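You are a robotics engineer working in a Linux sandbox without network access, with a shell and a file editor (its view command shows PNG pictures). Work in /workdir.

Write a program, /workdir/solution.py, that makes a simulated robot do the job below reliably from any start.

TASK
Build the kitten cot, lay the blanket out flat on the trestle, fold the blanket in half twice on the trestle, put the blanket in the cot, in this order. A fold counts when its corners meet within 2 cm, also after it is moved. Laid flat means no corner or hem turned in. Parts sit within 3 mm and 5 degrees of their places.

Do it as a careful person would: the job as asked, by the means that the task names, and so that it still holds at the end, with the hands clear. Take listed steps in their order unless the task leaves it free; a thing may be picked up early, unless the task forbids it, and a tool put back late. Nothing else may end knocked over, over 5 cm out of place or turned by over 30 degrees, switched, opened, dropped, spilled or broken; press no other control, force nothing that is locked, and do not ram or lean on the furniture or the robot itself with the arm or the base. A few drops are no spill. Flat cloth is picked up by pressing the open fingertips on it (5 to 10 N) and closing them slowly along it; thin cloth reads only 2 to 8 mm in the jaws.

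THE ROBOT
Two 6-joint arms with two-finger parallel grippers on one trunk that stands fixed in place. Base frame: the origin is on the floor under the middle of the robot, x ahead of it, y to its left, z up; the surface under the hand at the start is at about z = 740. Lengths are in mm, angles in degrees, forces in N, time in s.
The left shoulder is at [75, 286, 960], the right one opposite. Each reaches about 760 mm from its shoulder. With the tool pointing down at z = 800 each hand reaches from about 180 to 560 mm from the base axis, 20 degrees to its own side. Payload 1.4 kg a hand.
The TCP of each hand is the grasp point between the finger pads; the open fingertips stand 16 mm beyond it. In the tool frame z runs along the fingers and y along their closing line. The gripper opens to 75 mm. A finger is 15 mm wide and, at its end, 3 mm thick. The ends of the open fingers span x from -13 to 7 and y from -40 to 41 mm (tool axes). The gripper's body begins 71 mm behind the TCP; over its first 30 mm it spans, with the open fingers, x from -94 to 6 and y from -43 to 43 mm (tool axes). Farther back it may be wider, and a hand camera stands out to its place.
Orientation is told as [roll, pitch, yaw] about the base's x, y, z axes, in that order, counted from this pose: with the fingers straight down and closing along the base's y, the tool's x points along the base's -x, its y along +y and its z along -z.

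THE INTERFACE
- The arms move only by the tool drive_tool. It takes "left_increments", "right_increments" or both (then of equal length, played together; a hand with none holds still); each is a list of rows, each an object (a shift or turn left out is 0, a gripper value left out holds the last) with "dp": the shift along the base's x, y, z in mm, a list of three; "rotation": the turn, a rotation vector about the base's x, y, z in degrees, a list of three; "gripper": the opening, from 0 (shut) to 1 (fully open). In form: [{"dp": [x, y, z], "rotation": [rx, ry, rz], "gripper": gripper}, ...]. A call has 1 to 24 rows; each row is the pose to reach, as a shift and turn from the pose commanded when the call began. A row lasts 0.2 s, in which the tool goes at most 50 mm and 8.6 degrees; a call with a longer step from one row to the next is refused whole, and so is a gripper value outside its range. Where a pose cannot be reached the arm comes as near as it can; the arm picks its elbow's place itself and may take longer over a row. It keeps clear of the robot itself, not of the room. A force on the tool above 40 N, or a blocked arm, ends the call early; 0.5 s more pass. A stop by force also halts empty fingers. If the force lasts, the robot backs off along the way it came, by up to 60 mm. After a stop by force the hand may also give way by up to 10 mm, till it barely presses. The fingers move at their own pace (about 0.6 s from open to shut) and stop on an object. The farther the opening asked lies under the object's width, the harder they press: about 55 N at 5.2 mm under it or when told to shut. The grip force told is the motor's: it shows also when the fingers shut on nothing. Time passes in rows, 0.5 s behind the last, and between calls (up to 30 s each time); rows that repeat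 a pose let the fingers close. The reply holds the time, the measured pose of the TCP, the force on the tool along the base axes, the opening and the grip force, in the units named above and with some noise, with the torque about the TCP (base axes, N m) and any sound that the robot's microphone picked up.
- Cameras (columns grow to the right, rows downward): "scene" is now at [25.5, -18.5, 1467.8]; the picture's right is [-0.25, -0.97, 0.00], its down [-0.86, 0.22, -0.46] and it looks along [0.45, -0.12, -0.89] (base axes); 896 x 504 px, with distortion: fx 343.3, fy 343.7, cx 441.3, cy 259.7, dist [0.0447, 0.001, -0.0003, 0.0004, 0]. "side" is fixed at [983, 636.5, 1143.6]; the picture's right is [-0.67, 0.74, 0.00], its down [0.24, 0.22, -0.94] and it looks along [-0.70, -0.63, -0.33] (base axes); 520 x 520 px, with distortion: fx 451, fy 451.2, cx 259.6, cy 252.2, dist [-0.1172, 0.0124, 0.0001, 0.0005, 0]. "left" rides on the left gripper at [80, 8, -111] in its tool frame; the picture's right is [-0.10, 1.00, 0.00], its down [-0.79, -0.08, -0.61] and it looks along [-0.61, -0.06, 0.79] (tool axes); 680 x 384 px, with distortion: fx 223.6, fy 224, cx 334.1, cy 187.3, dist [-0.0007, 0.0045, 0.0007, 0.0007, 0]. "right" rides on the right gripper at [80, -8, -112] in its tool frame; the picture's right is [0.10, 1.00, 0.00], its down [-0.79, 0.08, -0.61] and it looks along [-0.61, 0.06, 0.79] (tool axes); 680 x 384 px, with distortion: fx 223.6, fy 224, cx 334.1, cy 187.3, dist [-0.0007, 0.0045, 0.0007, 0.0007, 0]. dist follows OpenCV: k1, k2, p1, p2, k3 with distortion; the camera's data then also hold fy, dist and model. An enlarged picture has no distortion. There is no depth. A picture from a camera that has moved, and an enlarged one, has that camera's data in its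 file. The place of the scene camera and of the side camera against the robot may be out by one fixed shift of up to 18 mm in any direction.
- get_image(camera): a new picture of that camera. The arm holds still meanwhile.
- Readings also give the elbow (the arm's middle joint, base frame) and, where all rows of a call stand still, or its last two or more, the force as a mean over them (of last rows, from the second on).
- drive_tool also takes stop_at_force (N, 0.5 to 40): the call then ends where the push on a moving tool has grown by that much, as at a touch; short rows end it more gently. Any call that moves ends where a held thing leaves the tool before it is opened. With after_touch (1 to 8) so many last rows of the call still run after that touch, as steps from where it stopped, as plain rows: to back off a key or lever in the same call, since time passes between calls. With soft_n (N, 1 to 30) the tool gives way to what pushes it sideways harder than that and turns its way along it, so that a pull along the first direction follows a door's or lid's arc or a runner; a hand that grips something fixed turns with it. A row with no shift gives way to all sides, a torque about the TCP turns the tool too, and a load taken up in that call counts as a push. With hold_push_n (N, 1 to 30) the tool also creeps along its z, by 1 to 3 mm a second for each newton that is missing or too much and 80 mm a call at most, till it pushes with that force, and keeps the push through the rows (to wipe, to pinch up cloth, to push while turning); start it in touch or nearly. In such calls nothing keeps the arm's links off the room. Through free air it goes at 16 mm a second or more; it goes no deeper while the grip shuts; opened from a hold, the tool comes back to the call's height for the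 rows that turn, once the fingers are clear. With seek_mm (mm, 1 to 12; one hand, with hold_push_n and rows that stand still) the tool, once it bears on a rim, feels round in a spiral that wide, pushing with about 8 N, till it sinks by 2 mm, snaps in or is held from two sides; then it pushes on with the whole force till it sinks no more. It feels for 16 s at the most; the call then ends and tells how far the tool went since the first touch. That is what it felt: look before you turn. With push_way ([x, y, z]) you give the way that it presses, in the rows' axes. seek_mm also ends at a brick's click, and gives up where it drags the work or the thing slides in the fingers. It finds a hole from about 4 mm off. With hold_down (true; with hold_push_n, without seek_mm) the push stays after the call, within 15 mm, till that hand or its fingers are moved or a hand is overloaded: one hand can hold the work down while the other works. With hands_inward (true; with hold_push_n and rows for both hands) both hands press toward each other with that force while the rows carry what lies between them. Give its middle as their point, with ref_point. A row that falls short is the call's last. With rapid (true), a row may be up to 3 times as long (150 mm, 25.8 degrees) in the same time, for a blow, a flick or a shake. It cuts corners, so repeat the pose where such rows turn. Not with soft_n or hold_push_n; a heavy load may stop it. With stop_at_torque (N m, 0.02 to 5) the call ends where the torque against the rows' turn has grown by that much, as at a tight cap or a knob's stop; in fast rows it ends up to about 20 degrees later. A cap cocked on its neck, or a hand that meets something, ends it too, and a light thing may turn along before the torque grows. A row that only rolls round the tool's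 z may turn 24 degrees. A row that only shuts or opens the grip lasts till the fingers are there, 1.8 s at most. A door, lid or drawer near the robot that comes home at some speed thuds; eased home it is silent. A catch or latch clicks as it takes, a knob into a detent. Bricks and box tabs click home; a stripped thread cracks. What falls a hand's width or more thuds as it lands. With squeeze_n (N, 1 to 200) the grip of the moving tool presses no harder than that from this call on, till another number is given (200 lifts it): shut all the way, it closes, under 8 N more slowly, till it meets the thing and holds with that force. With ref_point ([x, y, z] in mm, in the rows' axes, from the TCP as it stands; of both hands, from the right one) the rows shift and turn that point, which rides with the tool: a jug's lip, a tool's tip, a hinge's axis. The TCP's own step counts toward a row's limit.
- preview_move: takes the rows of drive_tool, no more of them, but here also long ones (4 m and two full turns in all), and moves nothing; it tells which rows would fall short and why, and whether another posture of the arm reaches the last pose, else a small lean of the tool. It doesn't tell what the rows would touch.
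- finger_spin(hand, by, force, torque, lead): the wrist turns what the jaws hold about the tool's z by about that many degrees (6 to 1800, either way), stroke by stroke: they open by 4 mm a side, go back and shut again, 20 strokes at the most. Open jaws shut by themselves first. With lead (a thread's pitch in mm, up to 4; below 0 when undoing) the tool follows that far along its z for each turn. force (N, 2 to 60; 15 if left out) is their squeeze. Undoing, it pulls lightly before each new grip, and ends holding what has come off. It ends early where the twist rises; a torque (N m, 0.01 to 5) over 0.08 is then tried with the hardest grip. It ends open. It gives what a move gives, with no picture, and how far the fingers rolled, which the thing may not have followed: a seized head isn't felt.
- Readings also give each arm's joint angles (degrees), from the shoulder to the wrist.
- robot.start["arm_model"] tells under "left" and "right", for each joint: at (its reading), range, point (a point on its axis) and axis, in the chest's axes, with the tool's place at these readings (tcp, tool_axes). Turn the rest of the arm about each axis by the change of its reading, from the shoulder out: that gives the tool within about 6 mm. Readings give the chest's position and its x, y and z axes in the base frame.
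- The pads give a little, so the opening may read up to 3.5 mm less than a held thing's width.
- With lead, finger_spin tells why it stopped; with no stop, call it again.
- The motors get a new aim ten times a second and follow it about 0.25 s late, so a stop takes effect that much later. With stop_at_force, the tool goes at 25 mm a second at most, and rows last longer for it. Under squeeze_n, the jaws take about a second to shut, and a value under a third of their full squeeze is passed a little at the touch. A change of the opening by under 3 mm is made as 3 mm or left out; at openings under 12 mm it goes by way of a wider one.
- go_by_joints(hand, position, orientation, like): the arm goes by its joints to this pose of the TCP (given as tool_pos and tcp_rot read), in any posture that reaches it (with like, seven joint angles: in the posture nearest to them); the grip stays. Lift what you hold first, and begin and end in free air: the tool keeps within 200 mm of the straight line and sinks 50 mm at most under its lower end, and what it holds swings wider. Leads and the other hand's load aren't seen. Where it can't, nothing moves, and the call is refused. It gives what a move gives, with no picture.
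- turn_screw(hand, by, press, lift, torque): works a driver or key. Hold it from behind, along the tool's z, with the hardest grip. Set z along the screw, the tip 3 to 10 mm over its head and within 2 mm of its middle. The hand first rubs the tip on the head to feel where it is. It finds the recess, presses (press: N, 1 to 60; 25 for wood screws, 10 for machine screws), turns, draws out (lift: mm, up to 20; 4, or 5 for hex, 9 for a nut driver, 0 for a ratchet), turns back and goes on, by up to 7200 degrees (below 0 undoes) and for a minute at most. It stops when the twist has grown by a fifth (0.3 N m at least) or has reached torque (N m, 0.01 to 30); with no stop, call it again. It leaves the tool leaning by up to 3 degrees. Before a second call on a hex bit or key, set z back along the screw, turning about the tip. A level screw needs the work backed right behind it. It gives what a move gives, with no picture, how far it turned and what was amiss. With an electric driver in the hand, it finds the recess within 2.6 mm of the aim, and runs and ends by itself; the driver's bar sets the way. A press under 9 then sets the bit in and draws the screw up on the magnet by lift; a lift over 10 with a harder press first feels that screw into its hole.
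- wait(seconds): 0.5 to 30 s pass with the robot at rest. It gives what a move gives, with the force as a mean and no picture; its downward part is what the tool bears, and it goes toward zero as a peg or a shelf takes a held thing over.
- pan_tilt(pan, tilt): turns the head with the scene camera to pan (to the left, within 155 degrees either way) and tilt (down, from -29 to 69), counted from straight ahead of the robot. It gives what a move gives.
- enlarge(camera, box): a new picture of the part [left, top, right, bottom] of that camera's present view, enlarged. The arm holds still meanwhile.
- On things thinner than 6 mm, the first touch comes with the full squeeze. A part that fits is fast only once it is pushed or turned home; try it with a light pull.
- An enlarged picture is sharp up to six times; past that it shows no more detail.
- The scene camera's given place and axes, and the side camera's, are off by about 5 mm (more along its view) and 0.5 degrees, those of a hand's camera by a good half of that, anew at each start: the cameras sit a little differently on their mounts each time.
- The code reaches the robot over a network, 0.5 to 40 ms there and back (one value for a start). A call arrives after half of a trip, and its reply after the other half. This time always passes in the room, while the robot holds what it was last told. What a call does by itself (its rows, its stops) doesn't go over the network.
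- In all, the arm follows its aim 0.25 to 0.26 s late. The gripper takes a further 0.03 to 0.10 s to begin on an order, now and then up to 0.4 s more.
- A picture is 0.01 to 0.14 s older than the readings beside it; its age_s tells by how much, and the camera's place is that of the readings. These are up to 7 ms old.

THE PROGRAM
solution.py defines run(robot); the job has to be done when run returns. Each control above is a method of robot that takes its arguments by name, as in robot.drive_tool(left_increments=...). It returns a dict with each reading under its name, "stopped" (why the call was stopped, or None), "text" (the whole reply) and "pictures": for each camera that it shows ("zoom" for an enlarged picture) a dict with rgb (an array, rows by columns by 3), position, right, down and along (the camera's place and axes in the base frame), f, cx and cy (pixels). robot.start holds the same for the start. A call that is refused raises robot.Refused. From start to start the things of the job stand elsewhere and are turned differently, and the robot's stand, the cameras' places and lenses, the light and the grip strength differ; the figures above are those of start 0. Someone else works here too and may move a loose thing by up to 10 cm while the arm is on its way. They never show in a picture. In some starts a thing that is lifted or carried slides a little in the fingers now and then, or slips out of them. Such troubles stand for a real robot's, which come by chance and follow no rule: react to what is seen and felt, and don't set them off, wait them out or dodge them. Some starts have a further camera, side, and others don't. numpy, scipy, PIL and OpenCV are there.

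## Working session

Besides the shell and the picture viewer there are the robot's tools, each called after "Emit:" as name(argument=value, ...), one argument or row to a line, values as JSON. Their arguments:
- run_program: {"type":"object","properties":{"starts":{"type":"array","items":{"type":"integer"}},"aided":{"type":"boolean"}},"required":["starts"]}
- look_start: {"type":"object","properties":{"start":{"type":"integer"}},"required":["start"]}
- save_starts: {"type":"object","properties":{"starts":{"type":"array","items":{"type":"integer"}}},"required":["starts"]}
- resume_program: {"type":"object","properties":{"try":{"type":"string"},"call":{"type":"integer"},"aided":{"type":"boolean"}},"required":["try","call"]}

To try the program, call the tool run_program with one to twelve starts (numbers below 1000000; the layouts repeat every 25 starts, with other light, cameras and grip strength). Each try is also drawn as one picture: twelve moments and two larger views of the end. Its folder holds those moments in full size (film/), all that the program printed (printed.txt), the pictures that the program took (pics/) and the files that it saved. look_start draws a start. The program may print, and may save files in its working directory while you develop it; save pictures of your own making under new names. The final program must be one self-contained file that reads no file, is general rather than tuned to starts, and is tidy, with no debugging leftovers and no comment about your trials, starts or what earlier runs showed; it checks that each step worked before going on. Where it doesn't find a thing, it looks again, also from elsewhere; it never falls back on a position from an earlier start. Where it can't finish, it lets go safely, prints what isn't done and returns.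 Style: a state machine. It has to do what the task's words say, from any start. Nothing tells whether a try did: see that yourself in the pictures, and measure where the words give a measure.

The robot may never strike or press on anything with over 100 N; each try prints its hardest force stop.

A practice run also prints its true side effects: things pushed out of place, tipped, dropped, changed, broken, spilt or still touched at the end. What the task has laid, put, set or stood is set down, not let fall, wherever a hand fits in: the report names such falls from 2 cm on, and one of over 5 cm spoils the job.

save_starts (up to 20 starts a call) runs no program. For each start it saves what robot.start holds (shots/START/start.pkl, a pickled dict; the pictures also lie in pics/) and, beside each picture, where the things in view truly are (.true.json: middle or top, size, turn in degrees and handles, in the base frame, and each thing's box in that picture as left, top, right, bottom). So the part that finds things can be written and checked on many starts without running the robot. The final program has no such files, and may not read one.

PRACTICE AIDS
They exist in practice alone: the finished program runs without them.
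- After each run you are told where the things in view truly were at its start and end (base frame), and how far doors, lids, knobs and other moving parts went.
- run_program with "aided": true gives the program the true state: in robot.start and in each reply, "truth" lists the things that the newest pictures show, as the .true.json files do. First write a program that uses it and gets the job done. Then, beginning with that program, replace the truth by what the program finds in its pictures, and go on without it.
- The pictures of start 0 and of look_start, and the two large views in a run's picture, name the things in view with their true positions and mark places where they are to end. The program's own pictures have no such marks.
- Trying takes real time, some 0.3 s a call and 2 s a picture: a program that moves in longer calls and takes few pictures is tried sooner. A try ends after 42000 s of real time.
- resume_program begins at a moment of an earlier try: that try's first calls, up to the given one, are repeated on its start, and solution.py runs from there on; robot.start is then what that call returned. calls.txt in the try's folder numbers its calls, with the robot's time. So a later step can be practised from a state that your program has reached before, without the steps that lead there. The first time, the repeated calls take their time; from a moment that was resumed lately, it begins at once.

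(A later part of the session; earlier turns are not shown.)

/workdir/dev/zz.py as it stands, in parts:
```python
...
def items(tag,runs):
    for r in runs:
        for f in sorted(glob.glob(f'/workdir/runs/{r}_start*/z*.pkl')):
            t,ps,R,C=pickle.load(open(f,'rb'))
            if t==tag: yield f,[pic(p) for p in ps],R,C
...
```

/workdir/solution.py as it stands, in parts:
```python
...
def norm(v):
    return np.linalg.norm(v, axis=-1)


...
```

Emit:
run_program(
  starts=[839484,272614,131871,887116,247176,127979,314623,322983,133627,426826,458198,336559],
  aided=false,
)

```text
start 839484: the program ran to its end; ended at 2980 s after 1315 calls; force stops 1, the hardest at 58 N; side effects: none; picture: runs/137_start839484/film.png
truly, at the start (base frame, mm): headboard middle [361.0, 245.0, 820.0], turned 12.0 degrees; footboard middle [371.0, 196.0, 781.0], turned 12.0 degrees; blanket middle [426.0, -223.0, 765.0], its own corners [[401.0, -138.0, 743.0], [542.0, -142.0, 745.0], [389.0, -215.0, 781.0], [243.0, -272.0, 744.0]], 22% lying open; trestle top [580.0, -150.0, 740.0], turned -90.0 degrees; cot top [435.0, -570.0, 768.0], turned -90.0 degrees; board rack middle [366.0, 221.0, 753.0], turned 12.0 degrees; kitten cot middle [435.0, -570.0, 782.0], turned -90.0 degrees
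truly, at the end (base frame, mm): headboard middle [603.0, -565.0, 843.0], turned -90.0 degrees; footboard middle [259.0, -563.0, 803.0], turned -91.0 degrees; blanket middle [442.0, -573.0, 779.0], its own corners [[544.0, -696.0, 771.0], [547.0, -679.0, 771.0], [526.0, -691.0, 793.0], [543.0, -695.0, 777.0]], 26% lying open; trestle top [580.0, -150.0, 740.0], turned -90.0 degrees; cot top [431.0, -564.0, 768.0], turned -90.0 degrees
Could not take the boards from the rack: stopped in row 7 (left hand): the held thing left the tool; the commanded pose is now the measured one.
Could not take the boards from the rack: the footboard is not where it was.
Could not lay the blanket out flat: no long edge of the blanket was found.

start 272614: the program ran to its end; ended at 3520 s after 1614 calls; force stops 1, the hardest at 40 N; side effects: none; picture: runs/137_start272614/film.png
truly, at the start (base frame, mm): headboard middle [433.0, 381.0, 820.0], turned 6.0 degrees; footboard middle [438.0, 331.0, 781.0], turned 6.0 degrees; blanket middle [411.0, -113.0, 765.0], its own corners [[376.0, -31.0, 760.0], [502.0, -15.0, 758.0], [389.0, -144.0, 819.0], [246.0, -182.0, 743.0]], 23% lying open; trestle top [580.0, -50.0, 740.0], turned -90.0 degrees; cot top [435.0, -470.0, 768.0], turned -90.0 degrees; board rack middle [435.0, 356.0, 753.0], turned 6.0 degrees; kitten cot middle [435.0, -470.0, 782.0], turned -90.0 degrees
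truly, at the end (base frame, mm): headboard middle [598.0, -455.0, 843.0], turned -90.0 degrees; footboard middle [254.0, -456.0, 803.0], turned -90.0 degrees; blanket middle [430.0, -463.0, 780.0], its own corners [[523.0, -582.0, 779.0], [519.0, -575.0, 800.0], [521.0, -572.0, 771.0], [527.0, -579.0, 773.0]], 25% lying open; trestle top [580.0, -50.0, 740.0], turned -90.0 degrees; cot top [426.0, -456.0, 768.0], turned -90.0 degrees
Could not slide the boards into the cot's posts: the footboard does not go into the posts.
Could not lay the blanket out flat: stopped in row 18 (right hand): the held thing left the tool; the commanded pose is now the measured one.
Could not lay the blanket out flat: no long edge of the blanket was found.
Could not lay the blanket out flat: no long edge of the blanket was found.

start 131871: the program ran to its end; ended at 2979 s after 1328 calls; force stops 0; side effects: none; picture: runs/137_start131871/film.png
truly, at the start (base frame, mm): headboard middle [464.0, 150.0, 820.0], turned -9.0 degrees; footboard middle [457.0, 100.0, 781.0], turned -9.0 degrees; blanket middle [431.0, -139.0, 764.0], its own corners [[373.0, -85.0, 743.0], [509.0, -31.0, 755.0], [413.0, -156.0, 803.0], [275.0, -239.0, 743.0]], 22% lying open; trestle top [580.0, -150.0, 740.0], turned -90.0 degrees; cot top [435.0, -570.0, 768.0], turned -90.0 degrees; kitten cot middle [435.0, -570.0, 782.0], turned -90.0 degrees; board rack middle [460.0, 125.0, 753.0], turned -9.0 degrees
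truly, at the end (base frame, mm): headboard middle [616.0, -553.0, 843.0], turned -89.0 degrees; footboard middle [272.0, -557.0, 803.0], turned -90.0 degrees; blanket middle [453.0, -562.0, 779.0], its own corners [[552.0, -670.0, 790.0], [560.0, -684.0, 784.0], [558.0, -669.0, 776.0], [553.0, -665.0, 771.0]], 26% lying open; trestle top [580.0, -150.0, 740.0], turned -90.0 degrees; cot top [444.0, -555.0, 768.0], turned -89.0 degrees

start 887116: the program ran to its end; ended at 1159 s after 616 calls; force stops 0; side effects: none; picture: runs/137_start887116/film.png
truly, at the start (base frame, mm): headboard middle [420.0, 360.0, 820.0], turned -15.0 degrees; footboard middle [408.0, 312.0, 781.0], turned -15.0 degrees; blanket middle [416.0, 75.0, 765.0], its own corners [[394.0, 155.0, 743.0], [506.0, 173.0, 753.0], [376.0, 68.0, 774.0], [251.0, 5.0, 743.0]], 22% lying open; trestle top [580.0, 50.0, 740.0], turned -90.0 degrees; cot top [435.0, -370.0, 768.0], turned -90.0 degrees; board rack middle [414.0, 336.0, 753.0], turned -15.0 degrees; kitten cot middle [435.0, -370.0, 782.0], turned -90.0 degrees
truly, at the end (base frame, mm): headboard middle [600.0, -364.0, 843.0], turned -90.0 degrees; footboard middle [256.0, -362.0, 803.0], turned -91.0 degrees; blanket middle [436.0, -372.0, 780.0], its own corners [[533.0, -492.0, 776.0], [535.0, -482.0, 771.0], [522.0, -489.0, 794.0], [530.0, -497.0, 792.0]], 25% lying open; trestle top [580.0, 50.0, 740.0], turned -90.0 degrees; cot top [428.0, -364.0, 768.0], turned -90.0 degrees
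Could not slide the boards into the cot's posts: the footboard does not go into the posts.

start 247176: the program ran to its end; ended at 1746 s after 796 calls; force stops 0; side effects: none; picture: runs/137_start247176/film.png
truly, at the start (base frame, mm): headboard middle [470.0, 336.0, 820.0], turned 25.0 degrees; footboard middle [492.0, 290.0, 781.0], turned 25.0 degrees; blanket middle [458.0, -65.0, 763.0], its own corners [[430.0, 16.0, 743.0], [577.0, 16.0, 752.0], [407.0, -172.0, 749.0], [282.0, -104.0, 743.0]], 25% lying open; trestle top [580.0, -50.0, 740.0], turned -90.0 degrees; cot top [435.0, -470.0, 768.0], turned -90.0 degrees; kitten cot middle [435.0, -470.0, 782.0], turned -90.0 degrees; board rack middle [481.0, 313.0, 753.0], turned 25.0 degrees
truly, at the end (base frame, mm): headboard middle [593.0, -478.0, 843.0], turned -92.0 degrees; footboard middle [249.0, -467.0, 803.0], turned -92.0 degrees; blanket middle [428.0, -482.0, 780.0], its own corners [[517.0, -602.0, 776.0], [525.0, -596.0, 771.0], [514.0, -596.0, 796.0], [520.0, -605.0, 787.0]], 25% lying open; trestle top [580.0, -50.0, 740.0], turned -90.0 degrees; cot top [421.0, -474.0, 768.0], turned -92.0 degrees

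start 127979: the program ran to its end; ended at 2975 s after 1335 calls; force stops 0; side effects: none; picture: runs/137_start127979/film.png
truly, at the start (base frame, mm): headboard middle [493.0, 247.0, 820.0], turned -26.0 degrees; footboard middle [471.0, 202.0, 781.0], turned -26.0 degrees; blanket middle [419.0, -7.0, 761.0], its own corners [[394.0, 79.0, 743.0], [541.0, 69.0, 753.0], [489.0, -196.0, 743.0], [244.0, -32.0, 743.0]], 30% lying open; trestle top [580.0, -50.0, 740.0], turned -90.0 degrees; cot top [435.0, -470.0, 768.0], turned -90.0 degrees; board rack middle [482.0, 224.0, 753.0], turned -26.0 degrees; kitten cot middle [435.0, -470.0, 782.0], turned -90.0 degrees
truly, at the end (base frame, mm): headboard middle [603.0, -463.0, 843.0], turned -93.0 degrees; footboard middle [259.0, -444.0, 803.0], turned -93.0 degrees; blanket middle [441.0, -453.0, 780.0], its own corners [[532.0, -592.0, 787.0], [531.0, -577.0, 790.0], [528.0, -559.0, 771.0], [532.0, -570.0, 773.0]], 26% lying open; trestle top [580.0, -50.0, 740.0], turned -90.0 degrees; cot top [431.0, -454.0, 768.0], turned -93.0 degrees
Could not lay the blanket out flat: no long edge of the blanket was found.

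start 314623: the program ran to its end; ended at 1155 s after 543 calls; force stops 0; side effects: none; picture: runs/137_start314623/film.png
truly, at the start (base frame, mm): headboard middle [428.0, 280.0, 820.0], turned 13.0 degrees; footboard middle [440.0, 231.0, 781.0], turned 13.0 degrees; blanket middle [448.0, -188.0, 764.0], its own corners [[390.0, -128.0, 745.0], [510.0, -71.0, 749.0], [404.0, -243.0, 792.0], [285.0, -266.0, 746.0]], 23% lying open; trestle top [530.0, -150.0, 740.0], turned -90.0 degrees; cot top [385.0, -570.0, 768.0], turned -90.0 degrees; board rack middle [434.0, 256.0, 753.0], turned 13.0 degrees; cot leaflet middle [660.0, -123.0, 873.0], turned -97.0 degrees; kitten cot middle [385.0, -570.0, 782.0], turned -90.0 degrees
truly, at the end (base frame, mm): headboard middle [553.0, -561.0, 843.0], turned -90.0 degrees; footboard middle [209.0, -564.0, 803.0], turned -90.0 degrees; blanket middle [390.0, -570.0, 779.0], its own corners [[497.0, -689.0, 775.0], [489.0, -685.0, 771.0], [485.0, -678.0, 792.0], [492.0, -689.0, 788.0]], 26% lying open; trestle top [530.0, -150.0, 740.0], turned -90.0 degrees; cot top [382.0, -562.0, 768.0], turned -90.0 degrees

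start 322983: the program ran to its end; ended at 288 s after 170 calls; force stops 0; side effects: none; picture: runs/137_start322983/film.png
truly, at the start (base frame, mm): headboard middle [212.0, 636.0, 820.0], turned 16.0 degrees; footboard middle [226.0, 588.0, 781.0], turned 16.0 degrees; blanket middle [431.0, 316.0, 764.0], its own corners [[363.0, 369.0, 744.0], [430.0, 450.0, 755.0], [425.0, 296.0, 790.0], [357.0, 157.0, 743.0]], 23% lying open; trestle top [516.0, 375.0, 740.0], turned -45.0 degrees; cot top [711.0, -25.0, 768.0], turned -45.0 degrees; board rack middle [219.0, 612.0, 753.0], turned 16.0 degrees
truly, at the end (base frame, mm): headboard middle [818.0, 106.0, 843.0], turned -43.0 degrees; footboard middle [586.0, -148.0, 803.0], turned -43.0 degrees; blanket middle [431.0, 316.0, 764.0], its own corners [[363.0, 369.0, 744.0], [430.0, 450.0, 755.0], [425.0, 296.0, 790.0], [357.0, 157.0, 743.0]], 23% lying open; trestle top [516.0, 375.0, 740.0], turned -45.0 degrees; cot top [702.0, -21.0, 768.0], turned -43.0 degrees; board rack middle [221.0, 607.0, 753.0], turned 16.0 degrees
Could not make room for the blanket: the trestle has no room for it within both hands' reach.
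Could not make room for the blanket: the trestle has no room for it within both hands' reach.
Could not make room for the blanket: the trestle has no room for it within both hands' reach.
Could not make room for the blanket: the trestle has no room for it within both hands' reach.
Could not make room for the blanket: the trestle has no room for it within both hands' reach.
Could not make room for the blanket: the trestle has no room for it within both hands' reach.
Could not make room for the blanket: the trestle has no room for it within both hands' reach.
Could not make room for the blanket: the trestle has no room for it within both hands' reach.
Could not make room for the blanket: the trestle has no room for it within both hands' reach.
Could not make room for the blanket: the trestle has no room for it within both hands' reach.
Not done: make room for the blanket; lay the blanket out flat; fold the blanket in half; check that the corners of the first fold meet; fold the blanket in half again; check that the corners of the second fold meet; draw the cot up to the blanket; put the blanket in the cot; check that the blanket lies folded in the cot; slide the cot, the rack and the leaflet back.

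start 133627: the program ran to its end; ended at 1230 s after 588 calls; force stops 0; side effects: none; picture: runs/137_start133627/film.png
truly, at the start (base frame, mm): headboard middle [417.0, 280.0, 820.0], turned 17.0 degrees; footboard middle [431.0, 232.0, 781.0], turned 17.0 degrees; blanket middle [506.0, -104.0, 765.0], its own corners [[486.0, -22.0, 744.0], [596.0, -6.0, 753.0], [450.0, -110.0, 793.0], [344.0, -177.0, 743.0]], 21% lying open; trestle top [630.0, -100.0, 740.0], turned -90.0 degrees; cot top [485.0, -520.0, 768.0], turned -90.0 degrees; board rack middle [424.0, 256.0, 753.0], turned 17.0 degrees; kitten cot middle [485.0, -520.0, 782.0], turned -90.0 degrees
truly, at the end (base frame, mm): headboard middle [642.0, -505.0, 843.0], turned -91.0 degrees; footboard middle [298.0, -500.0, 803.0], turned -91.0 degrees; blanket middle [478.0, -508.0, 780.0], its own corners [[579.0, -622.0, 792.0], [570.0, -637.0, 783.0], [577.0, -628.0, 776.0], [582.0, -615.0, 771.0]], 26% lying open; trestle top [630.0, -100.0, 740.0], turned -90.0 degrees; cot top [470.0, -504.0, 768.0], turned -91.0 degrees

start 426826: the program ran to its end; ended at 3525 s after 1518 calls; force stops 0; side effects: none; picture: runs/137_start426826/film.png
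truly, at the start (base frame, mm): headboard middle [470.0, 336.0, 820.0], turned 25.0 degrees; footboard middle [492.0, 290.0, 781.0], turned 25.0 degrees; blanket middle [458.0, -65.0, 763.0], its own corners [[430.0, 16.0, 743.0], [577.0, 16.0, 752.0], [407.0, -172.0, 749.0], [282.0, -104.0, 743.0]], 25% lying open; trestle top [580.0, -50.0, 740.0], turned -90.0 degrees; cot top [435.0, -470.0, 768.0], turned -90.0 degrees; board rack middle [481.0, 313.0, 753.0], turned 25.0 degrees; kitten cot middle [435.0, -470.0, 782.0], turned -90.0 degrees
truly, at the end (base frame, mm): headboard middle [603.0, -452.0, 843.0], turned -87.0 degrees; footboard middle [260.0, -468.0, 803.0], turned -88.0 degrees; blanket middle [446.0, -469.0, 779.0], its own corners [[543.0, -587.0, 792.0], [547.0, -588.0, 784.0], [545.0, -587.0, 773.0], [549.0, -571.0, 771.0]], 26% lying open; trestle top [580.0, -50.0, 740.0], turned -90.0 degrees; cot top [432.0, -460.0, 768.0], turned -87.0 degrees
Could not lay the blanket out flat: stopped in row 22 (right hand): the held thing left the tool; the commanded pose is now the measured one.
Could not lay the blanket out flat: no corner of the blanket is within reach.
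Could not lay the blanket out flat: the fingers got no hold of the blanket.
Could not lay the blanket out flat: stopped in row 24 (right hand): the held thing left the tool; the commanded pose is now the measured one.
Could not lay the blanket out flat: the fingers got no hold of the blanket.
Could not lay the blanket out flat: stopped in row 8 (right hand): the held thing left the tool; the commanded pose is now the measured one.

start 458198: the program ran to its end; ended at 4632 s after 2029 calls; force stops 1, the hardest at 57 N; side effects: none; picture: runs/137_start458198/film.png
truly, at the start (base frame, mm): headboard middle [428.0, 280.0, 820.0], turned 13.0 degrees; footboard middle [440.0, 231.0, 781.0], turned 13.0 degrees; blanket middle [448.0, -188.0, 764.0], its own corners [[390.0, -128.0, 745.0], [510.0, -71.0, 749.0], [404.0, -243.0, 792.0], [285.0, -266.0, 746.0]], 23% lying open; trestle top [530.0, -150.0, 740.0], turned -90.0 degrees; cot top [385.0, -570.0, 768.0], turned -90.0 degrees; board rack middle [434.0, 256.0, 753.0], turned 13.0 degrees; kitten cot middle [385.0, -570.0, 782.0], turned -90.0 degrees; cot leaflet middle [660.0, -123.0, 873.0], turned -97.0 degrees
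truly, at the end (base frame, mm): headboard middle [567.0, -562.0, 843.0], turned -87.0 degrees; footboard middle [223.0, -578.0, 803.0], turned -87.0 degrees; blanket middle [399.0, -581.0, 780.0], its own corners [[513.0, -690.0, 785.0], [507.0, -685.0, 800.0], [507.0, -681.0, 772.0], [509.0, -687.0, 778.0]], 25% lying open; trestle top [530.0, -150.0, 740.0], turned -90.0 degrees; cot top [396.0, -570.0, 768.0], turned -87.0 degrees
Could not take the boards from the rack: stopped in row 8 (left hand): the held thing left the tool; the commanded pose is now the measured one.
Could not lay the blanket out flat: no corner of the blanket is within reach.
Could not lay the blanket out flat: no long edge of the blanket was found.

start 336559: the program ran to its end; ended at 1265 s after 604 calls; force stops 0; side effects: none; picture: runs/137_start336559/film.png
truly, at the start (base frame, mm): headboard middle [361.0, 245.0, 820.0], turned 12.0 degrees; footboard middle [371.0, 196.0, 781.0], turned 12.0 degrees; blanket middle [426.0, -223.0, 765.0], its own corners [[401.0, -138.0, 743.0], [542.0, -142.0, 745.0], [389.0, -215.0, 781.0], [243.0, -272.0, 744.0]], 22% lying open; trestle top [580.0, -150.0, 740.0], turned -90.0 degrees; cot top [435.0, -570.0, 768.0], turned -90.0 degrees; board rack middle [366.0, 221.0, 753.0], turned 12.0 degrees; kitten cot middle [435.0, -570.0, 782.0], turned -90.0 degrees
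truly, at the end (base frame, mm): headboard middle [609.0, -561.0, 843.0], turned -90.0 degrees; footboard middle [264.0, -563.0, 803.0], turned -90.0 degrees; blanket middle [447.0, -569.0, 779.0], its own corners [[543.0, -683.0, 792.0], [542.0, -694.0, 787.0], [541.0, -691.0, 775.0], [543.0, -681.0, 771.0]], 26% lying open; trestle top [580.0, -150.0, 740.0], turned -90.0 degrees; cot top [437.0, -562.0, 768.0], turned -90.0 degrees
```

```bash
cd /workdir && cp solution.py bak/solution_run137.py && cat > dev/judge137.py <<'E'
import numpy as np, itertools
R={839484:[[544,-696,771],[547,-679,771],[526,-691,793],[543,-695,777]],
272614:[[523,-582,779],[519,-575,800],[521,-572,771],[527,-579,773]],
131871:[[552,-670,790],[560,-684,784],[558,-669,776],[553,-665,771]],
887116:[[533,-492,776],[535,-482,771],[522,-489,794],[530,-497,792]],
247176:[[517,-602,776],[525,-596,771],[514,-596,796],[520,-605,787]],
127979:[[532,-592,787],[531,-577,790],[528,-559,771],[532,-570,773]],
314623:[[497,-689,775],[489,-685,771],[485,-678,792],[492,-689,788]],
133627:[[579,-622,792],[570,-637,783],[577,-628,776],[582,-615,771]],
426826:[[543,-587,792],[547,-588,784],[545,-587,773],[549,-571,771]],
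458198:[[513,-690,785],[507,-685,800],[507,-681,772],[509,-687,778]],
336559:[[543,-683,792],[542,-694,787],[541,-691,775],[543,-681,771]]}
for k,c in R.items():
    c=np.array(c,float)
    print(k,{f"{i}{j}":(round(np.linalg.norm((c[i]-c[j])[:2])),round(np.linalg.norm(c[i]-c[j]))) for i,j in itertools.combinations(range(4),2)})
E
python3 dev/judge137.py; ls -la --time-style=full-iso runs/ | grep 137_; cat dev/judge.py | head -40
```

```text
839484 {'01': (17, 17), '02': (19, 29), '03': (1, 6), '12': (24, 33), '13': (16, 18), '23': (17, 24)}
272614 {'01': (8, 22), '02': (10, 13), '03': (5, 8), '12': (4, 29), '13': (9, 28), '23': (9, 9)}
131871 {'01': (16, 17), '02': (6, 15), '03': (5, 20), '12': (15, 17), '13': (20, 24), '23': (6, 8)}
887116 {'01': (10, 11), '02': (11, 21), '03': (6, 17), '12': (15, 27), '13': (16, 26), '23': (11, 11)}
247176 {'01': (10, 11), '02': (7, 21), '03': (4, 12), '12': (11, 27), '13': (10, 19), '23': (11, 14)}
127979 {'01': (15, 15), '02': (33, 37), '03': (22, 26), '12': (18, 26), '13': (7, 18), '23': (12, 12)}
314623 {'01': (9, 10), '02': (16, 24), '03': (5, 14), '12': (8, 22), '13': (5, 18), '23': (13, 14)}
133627 {'01': (17, 20), '02': (6, 17), '03': (8, 22), '12': (11, 13), '13': (25, 28), '23': (14, 15)}
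426826 {'01': (4, 9), '02': (2, 19), '03': (17, 27), '12': (2, 11), '13': (17, 21), '23': (16, 17)}
458198 {'01': (8, 17), '02': (11, 17), '03': (5, 9), '12': (4, 28), '13': (3, 22), '23': (6, 9)}
336559 {'01': (11, 12), '02': (8, 19), '03': (2, 21), '12': (3, 12), '13': (13, 21), '23': (10, 11)}
drwxr-xr-x   4 agent agent  4096 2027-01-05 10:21:06.641621568 +0000 137_start127979
drwxr-xr-x   4 agent agent  4096 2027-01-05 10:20:25.941619622 +0000 137_start131871
drwxr-xr-x   4 agent agent  4096 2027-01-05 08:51:51.661365566 +0000 137_start133627
drwxr-xr-x   4 agent agent  4096 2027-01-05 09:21:12.025449723 +0000 137_start247176
drwxr-xr-x   4 agent agent  4096 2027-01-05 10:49:47.269703825 +0000 137_start272614
drwxr-xr-x   4 agent agent  4096 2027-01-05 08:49:23.393358478 +0000 137_start314623
drwxr-xr-x   4 agent agent  4096 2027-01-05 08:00:50.117219205 +0000 137_start322983
drwxr-xr-x   4 agent agent  4096 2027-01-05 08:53:03.653369008 +0000 137_start336559
drwxr-xr-x   4 agent agent  4096 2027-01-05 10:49:20.845702561 +0000 137_start426826
drwxr-xr-x   4 agent agent  4096 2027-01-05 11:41:36.521852466 +0000 137_start458198
drwxr-xr-x   4 agent agent  4096 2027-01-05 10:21:37.209623029 +0000 137_start839484
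drwxr-xr-x   4 agent agent  4096 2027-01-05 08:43:34.001341775 +0000 137_start887116
import numpy as np
R={44238:[[539,-484,771],[533,-496,773],[529,-499,787],[525,-486,793]],
348450:[[488,-532,771],[498,-537,773],[502,-539,786],[493,-531,794]],
944955:[[539,-480,791],[542,-495,788],[549,-488,776],[546,-477,771]],
944387:[[560,-643,771],[575,-644,773],[576,-649,787],[572,-635,793]],
633277:[[584,-636,792],[587,-649,780],[588,-639,776],[585,-631,771]],
403782:[[525,-693,789],[539,-695,781],[542,-692,775],[533,-685,771]],
122972:[[535,-498,777],[539,-492,771],[533,-495,799],[534,-507,794]],
687066:[[518,-493,771],[523,-494,776],[522,-498,789],[519,-488,794]],
945140:[[595,-644,797],[594,-646,791],[599,-642,771],[585,-635,771]],
666786:[[585,-636,771],[502,-432,771],[576,-631,789],[587,-641,781]],
587414:[[545,-603,785],[545,-605,779],[534,-600,771],[458,-402,770]],
304559:[[538,-685,771],[539,-698,774],[542,-696,787],[528,-687,793]]}
for k,c in R.items():
    c=np.array(c,float); d=c[:,None]-c
    print(k,'xy %.1f'%np.linalg.norm(d[...,:2],axis=-1).max(),'3d %.1f'%np.linalg.norm(d,axis=-1).max())
```

```bash
cd /workdir && ls src dev | head -150; wc -l src/*; sed -n 2640,2878p solution.py
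```

```text
dev:
__pycache__
aim2.py
beds.py
bl.sh
blocked.py
budget.py
cache
cat.py
chain.py
cl.sh
cmd.py
curl.py
det.py
diag.py
diag2.py
dry.py
e1.py
ends.py
eval_views.py
exp.py
feet.py
final_starts.txt
flats.py
grab_views.py
ins.py
judge.py
judge137.py
l1.sh
last.sh
lay2.py
layouts.pkl
layouts.py
lays.py
lg.sh
lib.py
lint.py
make.py
mc.py
mc2.py
mc3.py
mk_fits.py
mkcp.py
mos.py
near.py
off2.py
off3.py
off_build.py
off_cloth.py
off_fold.py
off_job.py
off_t2.py
off_t3.py
off_t4.py
offp.py
p1.py
passes.py
pics.py
pp.py
pstat.py
qq.py
queue.txt
rect.py
res.sh
rg.py
room2.py
sc.sh
seq.py
sheet.py
slip.py
sol_batch.py
sol_lay.py
sol_loop.py
sol_queue.py
spots.pkl
st.py
st2.py
st3.py
st4.py
sum.py
t2.py
t_fits.py
tb.py
tipcal.py
tk.py
tl.py
topview.py
tr.py
trades.py
tucks.py
undef.py
v.py
whole.py
why_reach.py
zz.py

src:
a_base.py
b_shapes.py
c_room.py
d_rig.py
e_survey.py
f_reach.py
g_build.py
h_cloth.py
i_fold.py
j_job.py
   208 src/a_base.py
   222 src/b_shapes.py
    76 src/c_room.py
   261 src/d_rig.py
   472 src/e_survey.py
   114 src/f_reach.py
   575 src/g_build.py
   391 src/h_cloth.py
   346 src/i_fold.py
   263 src/j_job.py
  2928 total
    TIDY_UP = "slide the cot, the rack and the leaflet back", 7
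    WITHDRAW = "take the hands clear", 3
    INSPECT = "see how the blanket lies", 300
    DONE = "", 0

    def __init__(self, task, attempts):
        self.task, self.attempts = task, attempts


FOLDED = 205, 265
# How a step needs the blanket to lie: its size, and how far the sides and the corners may be from that.
NEEDS = {State.FOLD_ONCE: ((392, 515), 14, 13), **dict.fromkeys((State.CHECK_HALF, State.FOLD_TWICE), ((200, 525), 30, 30)),
         **dict.fromkeys((State.CHECK_QUARTER, State.DRAW_COT_NEAR, State.TUCK_IN), (FOLDED, 40, 35))}
# Corners meet when they are seen this near. The second fold pushes the inner layer out, so the first must leave it this far short.
MEETING, SHORTFALL = 19.0, 9.0
# A step is given up after so many setbacks in a row, and the blanket isn't laid out anew after so many seconds.
PATIENCE, TIME_ALLOWED = 10, 20400


class Job:
    """The state machine: each state has a method that does its step, checks it and names the next state."""

    def __init__(self, robot):
        self.rig = Rig(robot)
        self.scene = Scene(self.rig)
        self.builder, self.cloth = Builder(self.rig, self.scene), Cloth(self.rig, self.scene)
        self.spreader, self.folder = Spreader(self.cloth), Folder(self.cloth)
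        self.begun, self.setbacks = dict.fromkeys(State, 0), dict.fromkeys(State, 0)
        self.homes = self.outline = self.overhang = self.due = None
        self.roomy = self.folded = False
        self.deadline = time.time() + TIME_ALLOWED

    def may_begin(self, state):
        late = state is State.SPREAD and time.time() > self.deadline
        return self.begun[state] < state.attempts and self.setbacks[state] < PATIENCE and not late

    def run(self, state=State.SURVEY):
        while self.may_begin(state):
            self.begun[state] += 1
            try:
                following = getattr(self, state.name.lower())()
                self.setbacks[state], state = 0, following
            except Exception as trouble:
                print("Could not %s: %s." % (state.task, trouble))
                self.setbacks[state] += 1
                state = self.recover(state)
        if state is not State.DONE:
            self.give_up(state)

    def recover(self, state):
        """Gets the hands into a safe state after a setback, and names the state to go on from."""
        if state in (State.FETCH_BOARD, State.PASS_BOARD, State.INSERT_BOARD):
            self.builder.back_off()
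            return State.PASS_BOARD if self.builder.holder else State.CHECK_BOARD if self.builder.placed else State.FETCH_BOARD
        if state in (State.MAKE_ROOM, State.DRAW_COT_NEAR, State.TIDY_UP):
            self.builder.back_off()
        if state in (State.SPREAD, State.FOLD_ONCE, State.FOLD_TWICE, State.TUCK_IN):
            self.cloth.put_down()
            return State.INSPECT
        if state in (State.CHECK_HALF, State.CHECK_QUARTER, State.CHECK_BED) and self.setbacks[state] > 1:
            return State.INSPECT
        return state

    def give_up(self, state):
        """Puts back what it holds or has slid aside, takes the hands clear and tells what isn't done."""
            if self.builder.holder:
                self.builder.put_back(self.board())
            elif self.scene.seated:
                self.tidy_up()
            self.builder.back_off()
            self.scene.rest(which=2)
        steps = list(State)
        first = steps.index(self.due if state is State.INSPECT else state)
        print("Not done: %s." % "; ".join(step.task for step in steps[first:max(first + 1, steps.index(State.WITHDRAW))]))

    def board(self):
        return next(name for name in BOARDS if name not in self.scene.seated)

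    def survey(self):
        self.scene.survey()
        self.homes = {name: getattr(self.scene, name) for name in ("cot", "rack", "leaflet")}
        return State.FETCH_BOARD

    def fetch_board(self):
        scene, name = self.scene, self.board()
        if self.setbacks[State.FETCH_BOARD] or name not in scene.boards:
            scene.rest(which=2)
            scene.find_cot()
            self.rig.look()
            scene.seek_rack([other for other in BOARDS if other not in scene.seated])
        self.builder.bring_within_reach(name)
        self.builder.fetch(name)
        return State.PASS_BOARD

    def pass_board(self):
        setbacks = min(self.setbacks[State.PASS_BOARD], 2)
        if self.builder.can_insert(self.board(), 1 - 5 * setbacks):
            return State.INSERT_BOARD
        self.builder.pass_on(self.board(), 13 + 6 * setbacks)
        return State.PASS_BOARD

    def insert_board(self):
        self.builder.insert(self.board())
        return State.CHECK_BOARD

    def check_board(self):
        self.builder.check_seat(self.board())
        return State.FETCH_BOARD if len(self.scene.seated) < len(BOARDS) else State.MAKE_ROOM

    def make_room(self):
        """Slides the rack, the leaflet and the cot aside as far as the flat blanket needs it."""
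        scene, cloth, leaflet = self.scene, self.cloth, self.homes["leaflet"]
        aside = shift(-100 * scene.table[:3, 1]) @ self.homes["cot"]
        scene.find_cot()
        if scene.heap and scene.room(scene.heap[0][:3, 3], rack=None, leaflet=None) < 0:
            scene.heap = None
        far = 0 if leaflet is None or astray(scene.leaflet, leaflet, FOOT_LINE) > 10 else self.builder.leaflet_leeway(leaflet)
        cloth.choose_spot(cot=aside, rack=None, leaflet=nudge(leaflet, scene.table, far)[1] if far else scene.leaflet)
        spot = Boxes([(cloth.spot, np.r_[HEM - 500 * EZ, HEM + 500 * EZ])])

        def crowded(cot):
            return max(min(45, spot.distance(apply(aside, COT_RIM)).min()) - spot.distance(apply(cot, COT_RIM)).min(), 0)

        if spot.distance(apply(scene.rack, RACK)).min() < 70 and self.setbacks[State.MAKE_ROOM] < 2:
            scene.find_empty_rack()
            places = np.concatenate([frame(turn(EZ, yaw) @ scene.rack[:3, :3], scene.places(15, 40)) for yaw in range(-30, 31, 15)])
            points = apply(places, RACK)
            costs = (np.maximum(120 - spot.distance(points).min(1), 0) + astray(places, scene.rack, RACK) / 4
                     + 1e3 * ~(scene.on_table(points, 10) & (scene.room(points, rack=None) > 40) & (points[..., 0] > 230)).all(1))
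            self.builder.slide_rack(places[np.argsort(costs)[:200]])
        if far and spot.distance(apply(leaflet, FOOT_LINE)).min() < 40:
            self.builder.nudge_leaflet(far)
        for allowed in (8, 12, 20):
            if crowded(scene.cot) > allowed and self.setbacks[State.MAKE_ROOM] < 3:
                self.builder.drag_cot(lambda cot: crowded(cot) / 5 + astray(cot, self.homes["cot"]) / 60, 4000, 160)
        cloth.choose_spot()
        self.roomy, self.due = True, State.FOLD_ONCE
        return State.INSPECT

    def inspect(self):
        """Goes on to the step that is due if the blanket lies as that step needs it, or else lays it out anew."""
        self.outline, state = self.cloth.look(), self.due
        if state in NEEDS and self.setbacks[state] < 2 + (state is State.TUCK_IN) and self.scene.room(self.outline.points.mean(0)) > 60:
            size, *allowed = NEEDS[state]
            if np.less(misfit(self.outline, self.cloth.way(), size), allowed).all():
                return state
        self.setbacks.update(dict.fromkeys(NEEDS, 0))
        return State.SPREAD if self.roomy else State.MAKE_ROOM

    def shape(self):
        return self.outline, rectangle(self.outline, self.cloth.way())

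    def spread(self):
        afresh, self.folded, self.due = self.folded or self.setbacks[State.SPREAD] % 3 == 2, False, State.FOLD_ONCE
        self.spreader.spread(self.outline, afresh)
        return State.INSPECT

    def fold_once(self):
        self.folder.fold_once(*self.shape())
        self.folded, self.due = True, State.CHECK_HALF
        return State.INSPECT

    def check_half(self):
        way, mismatch = self.cloth.way(), self.folder.mismatch
        self.overhang = outer_corner(*self.shape()) - self.folder.covered
        meet = (norm(self.overhang) < MEETING - 4 and SHORTFALL < mismatch(self.outline, way - 135, 2) < MEETING
                and mismatch(self.outline, way + 135, 2) < MEETING)
        self.due = State.FOLD_TWICE if meet else State.SPREAD
        return self.due

    def fold_twice(self):
        self.folder.fold_twice(*self.shape(), self.overhang)
        self.due = State.CHECK_QUARTER
        return State.INSPECT

    def quartered(self, outline, way, ground):
        """Tells whether the four corners meet, and the two ends of the first crease, which look farther apart as they are rounded."""
        return all(self.folder.mismatch(outline, way + angle, 4, ground) < allowed
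                   for angle, allowed in ((135, MEETING), (45, MEETING + 25)))

    def check_quarter(self):
        self.due = State.DRAW_COT_NEAR if self.quartered(self.outline, self.cloth.way(), TABLE_Z) else State.SPREAD
        return self.due

    def draw_cot_near(self):
        """Slides the folded blanket to where its corners can be scooped up, and the cot to where both hands reach into it."""
        scene, transfer, self.roomy = self.scene, Transfer(*self.shape()), False
        if norm(transfer.slide()) > 15 and scene.room(self.outline.points + transfer.slide()).min() > 10:
            self.folder.draw_near(transfer)
            return State.INSPECT
        scene.find_cot()
        places = np.concatenate([frame(turn(EZ, yaw) @ self.homes["cot"][:3, :3], scene.places(10, 150)) for yaw in range(-14, 8, 7)])
        places = places[np.abs(transfer.corner[1] - places[:, 1, 3] - 250) < 45]
        places = places[self.builder.free_for_cot(places, 30)]
        self.builder.steer_cot(min(places, key=lambda cot: transfer.strain(cot) + astray(cot, scene.cot) / 100), 22)
        self.due = State.TUCK_IN
        return State.INSPECT

    def tuck_in(self):
        self.builder.spared = self.folder.tuck_in(Transfer(*self.shape()))
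        return State.CHECK_BED

    def check_bed(self):
        """Checks that the blanket lies within the rails at its full size, with no layer turned under and its corners still meeting."""
        scene, floor = self.scene, TABLE_Z + COT_FLOOR
        outline = self.cloth.look(apply(scene.cot, COT_RIM))
        scene.find_cot()
        rim = apply(inverse(scene.cot), outline.picture.raised(outline.points, floor + 20))
        inside = (np.abs(rim[:, :2]) < (150, 175)).all() and 0.75 < enclosed(rim) / np.prod(FOLDED) < 1.1
        way = wrap(2 * heading(scene.cot[:3, 1])) / 2
        if not inside or ridge(outline, way, floor + 20) > 0.11 or not self.quartered(outline, way, floor):
            return State.INSPECT
        scene.heap = None
        return State.TIDY_UP

    def tidy_up(self):
        scene, homes = self.scene, self.homes
        scene.find_cot()
        self.builder.steer_cot(homes["cot"], 25)
        for allowed in (20, 30):
            if astray(scene.rack, homes["rack"], RACK) > allowed:
                scene.find_empty_rack()
                self.builder.slide_rack([homes["rack"]])
        scene.find_leaflet(anew=True)
        if homes["leaflet"] is not None and astray(scene.leaflet, homes["leaflet"], [LEAFLET_MIDDLE]) > LEEWAY + 5:
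            self.builder.draw_leaflet(homes["leaflet"])
            return State.TIDY_UP
        return State.WITHDRAW

    def withdraw(self):
        self.scene.rest(which=2)
        return State.DONE


def run(robot):
    Job(robot).run()
```

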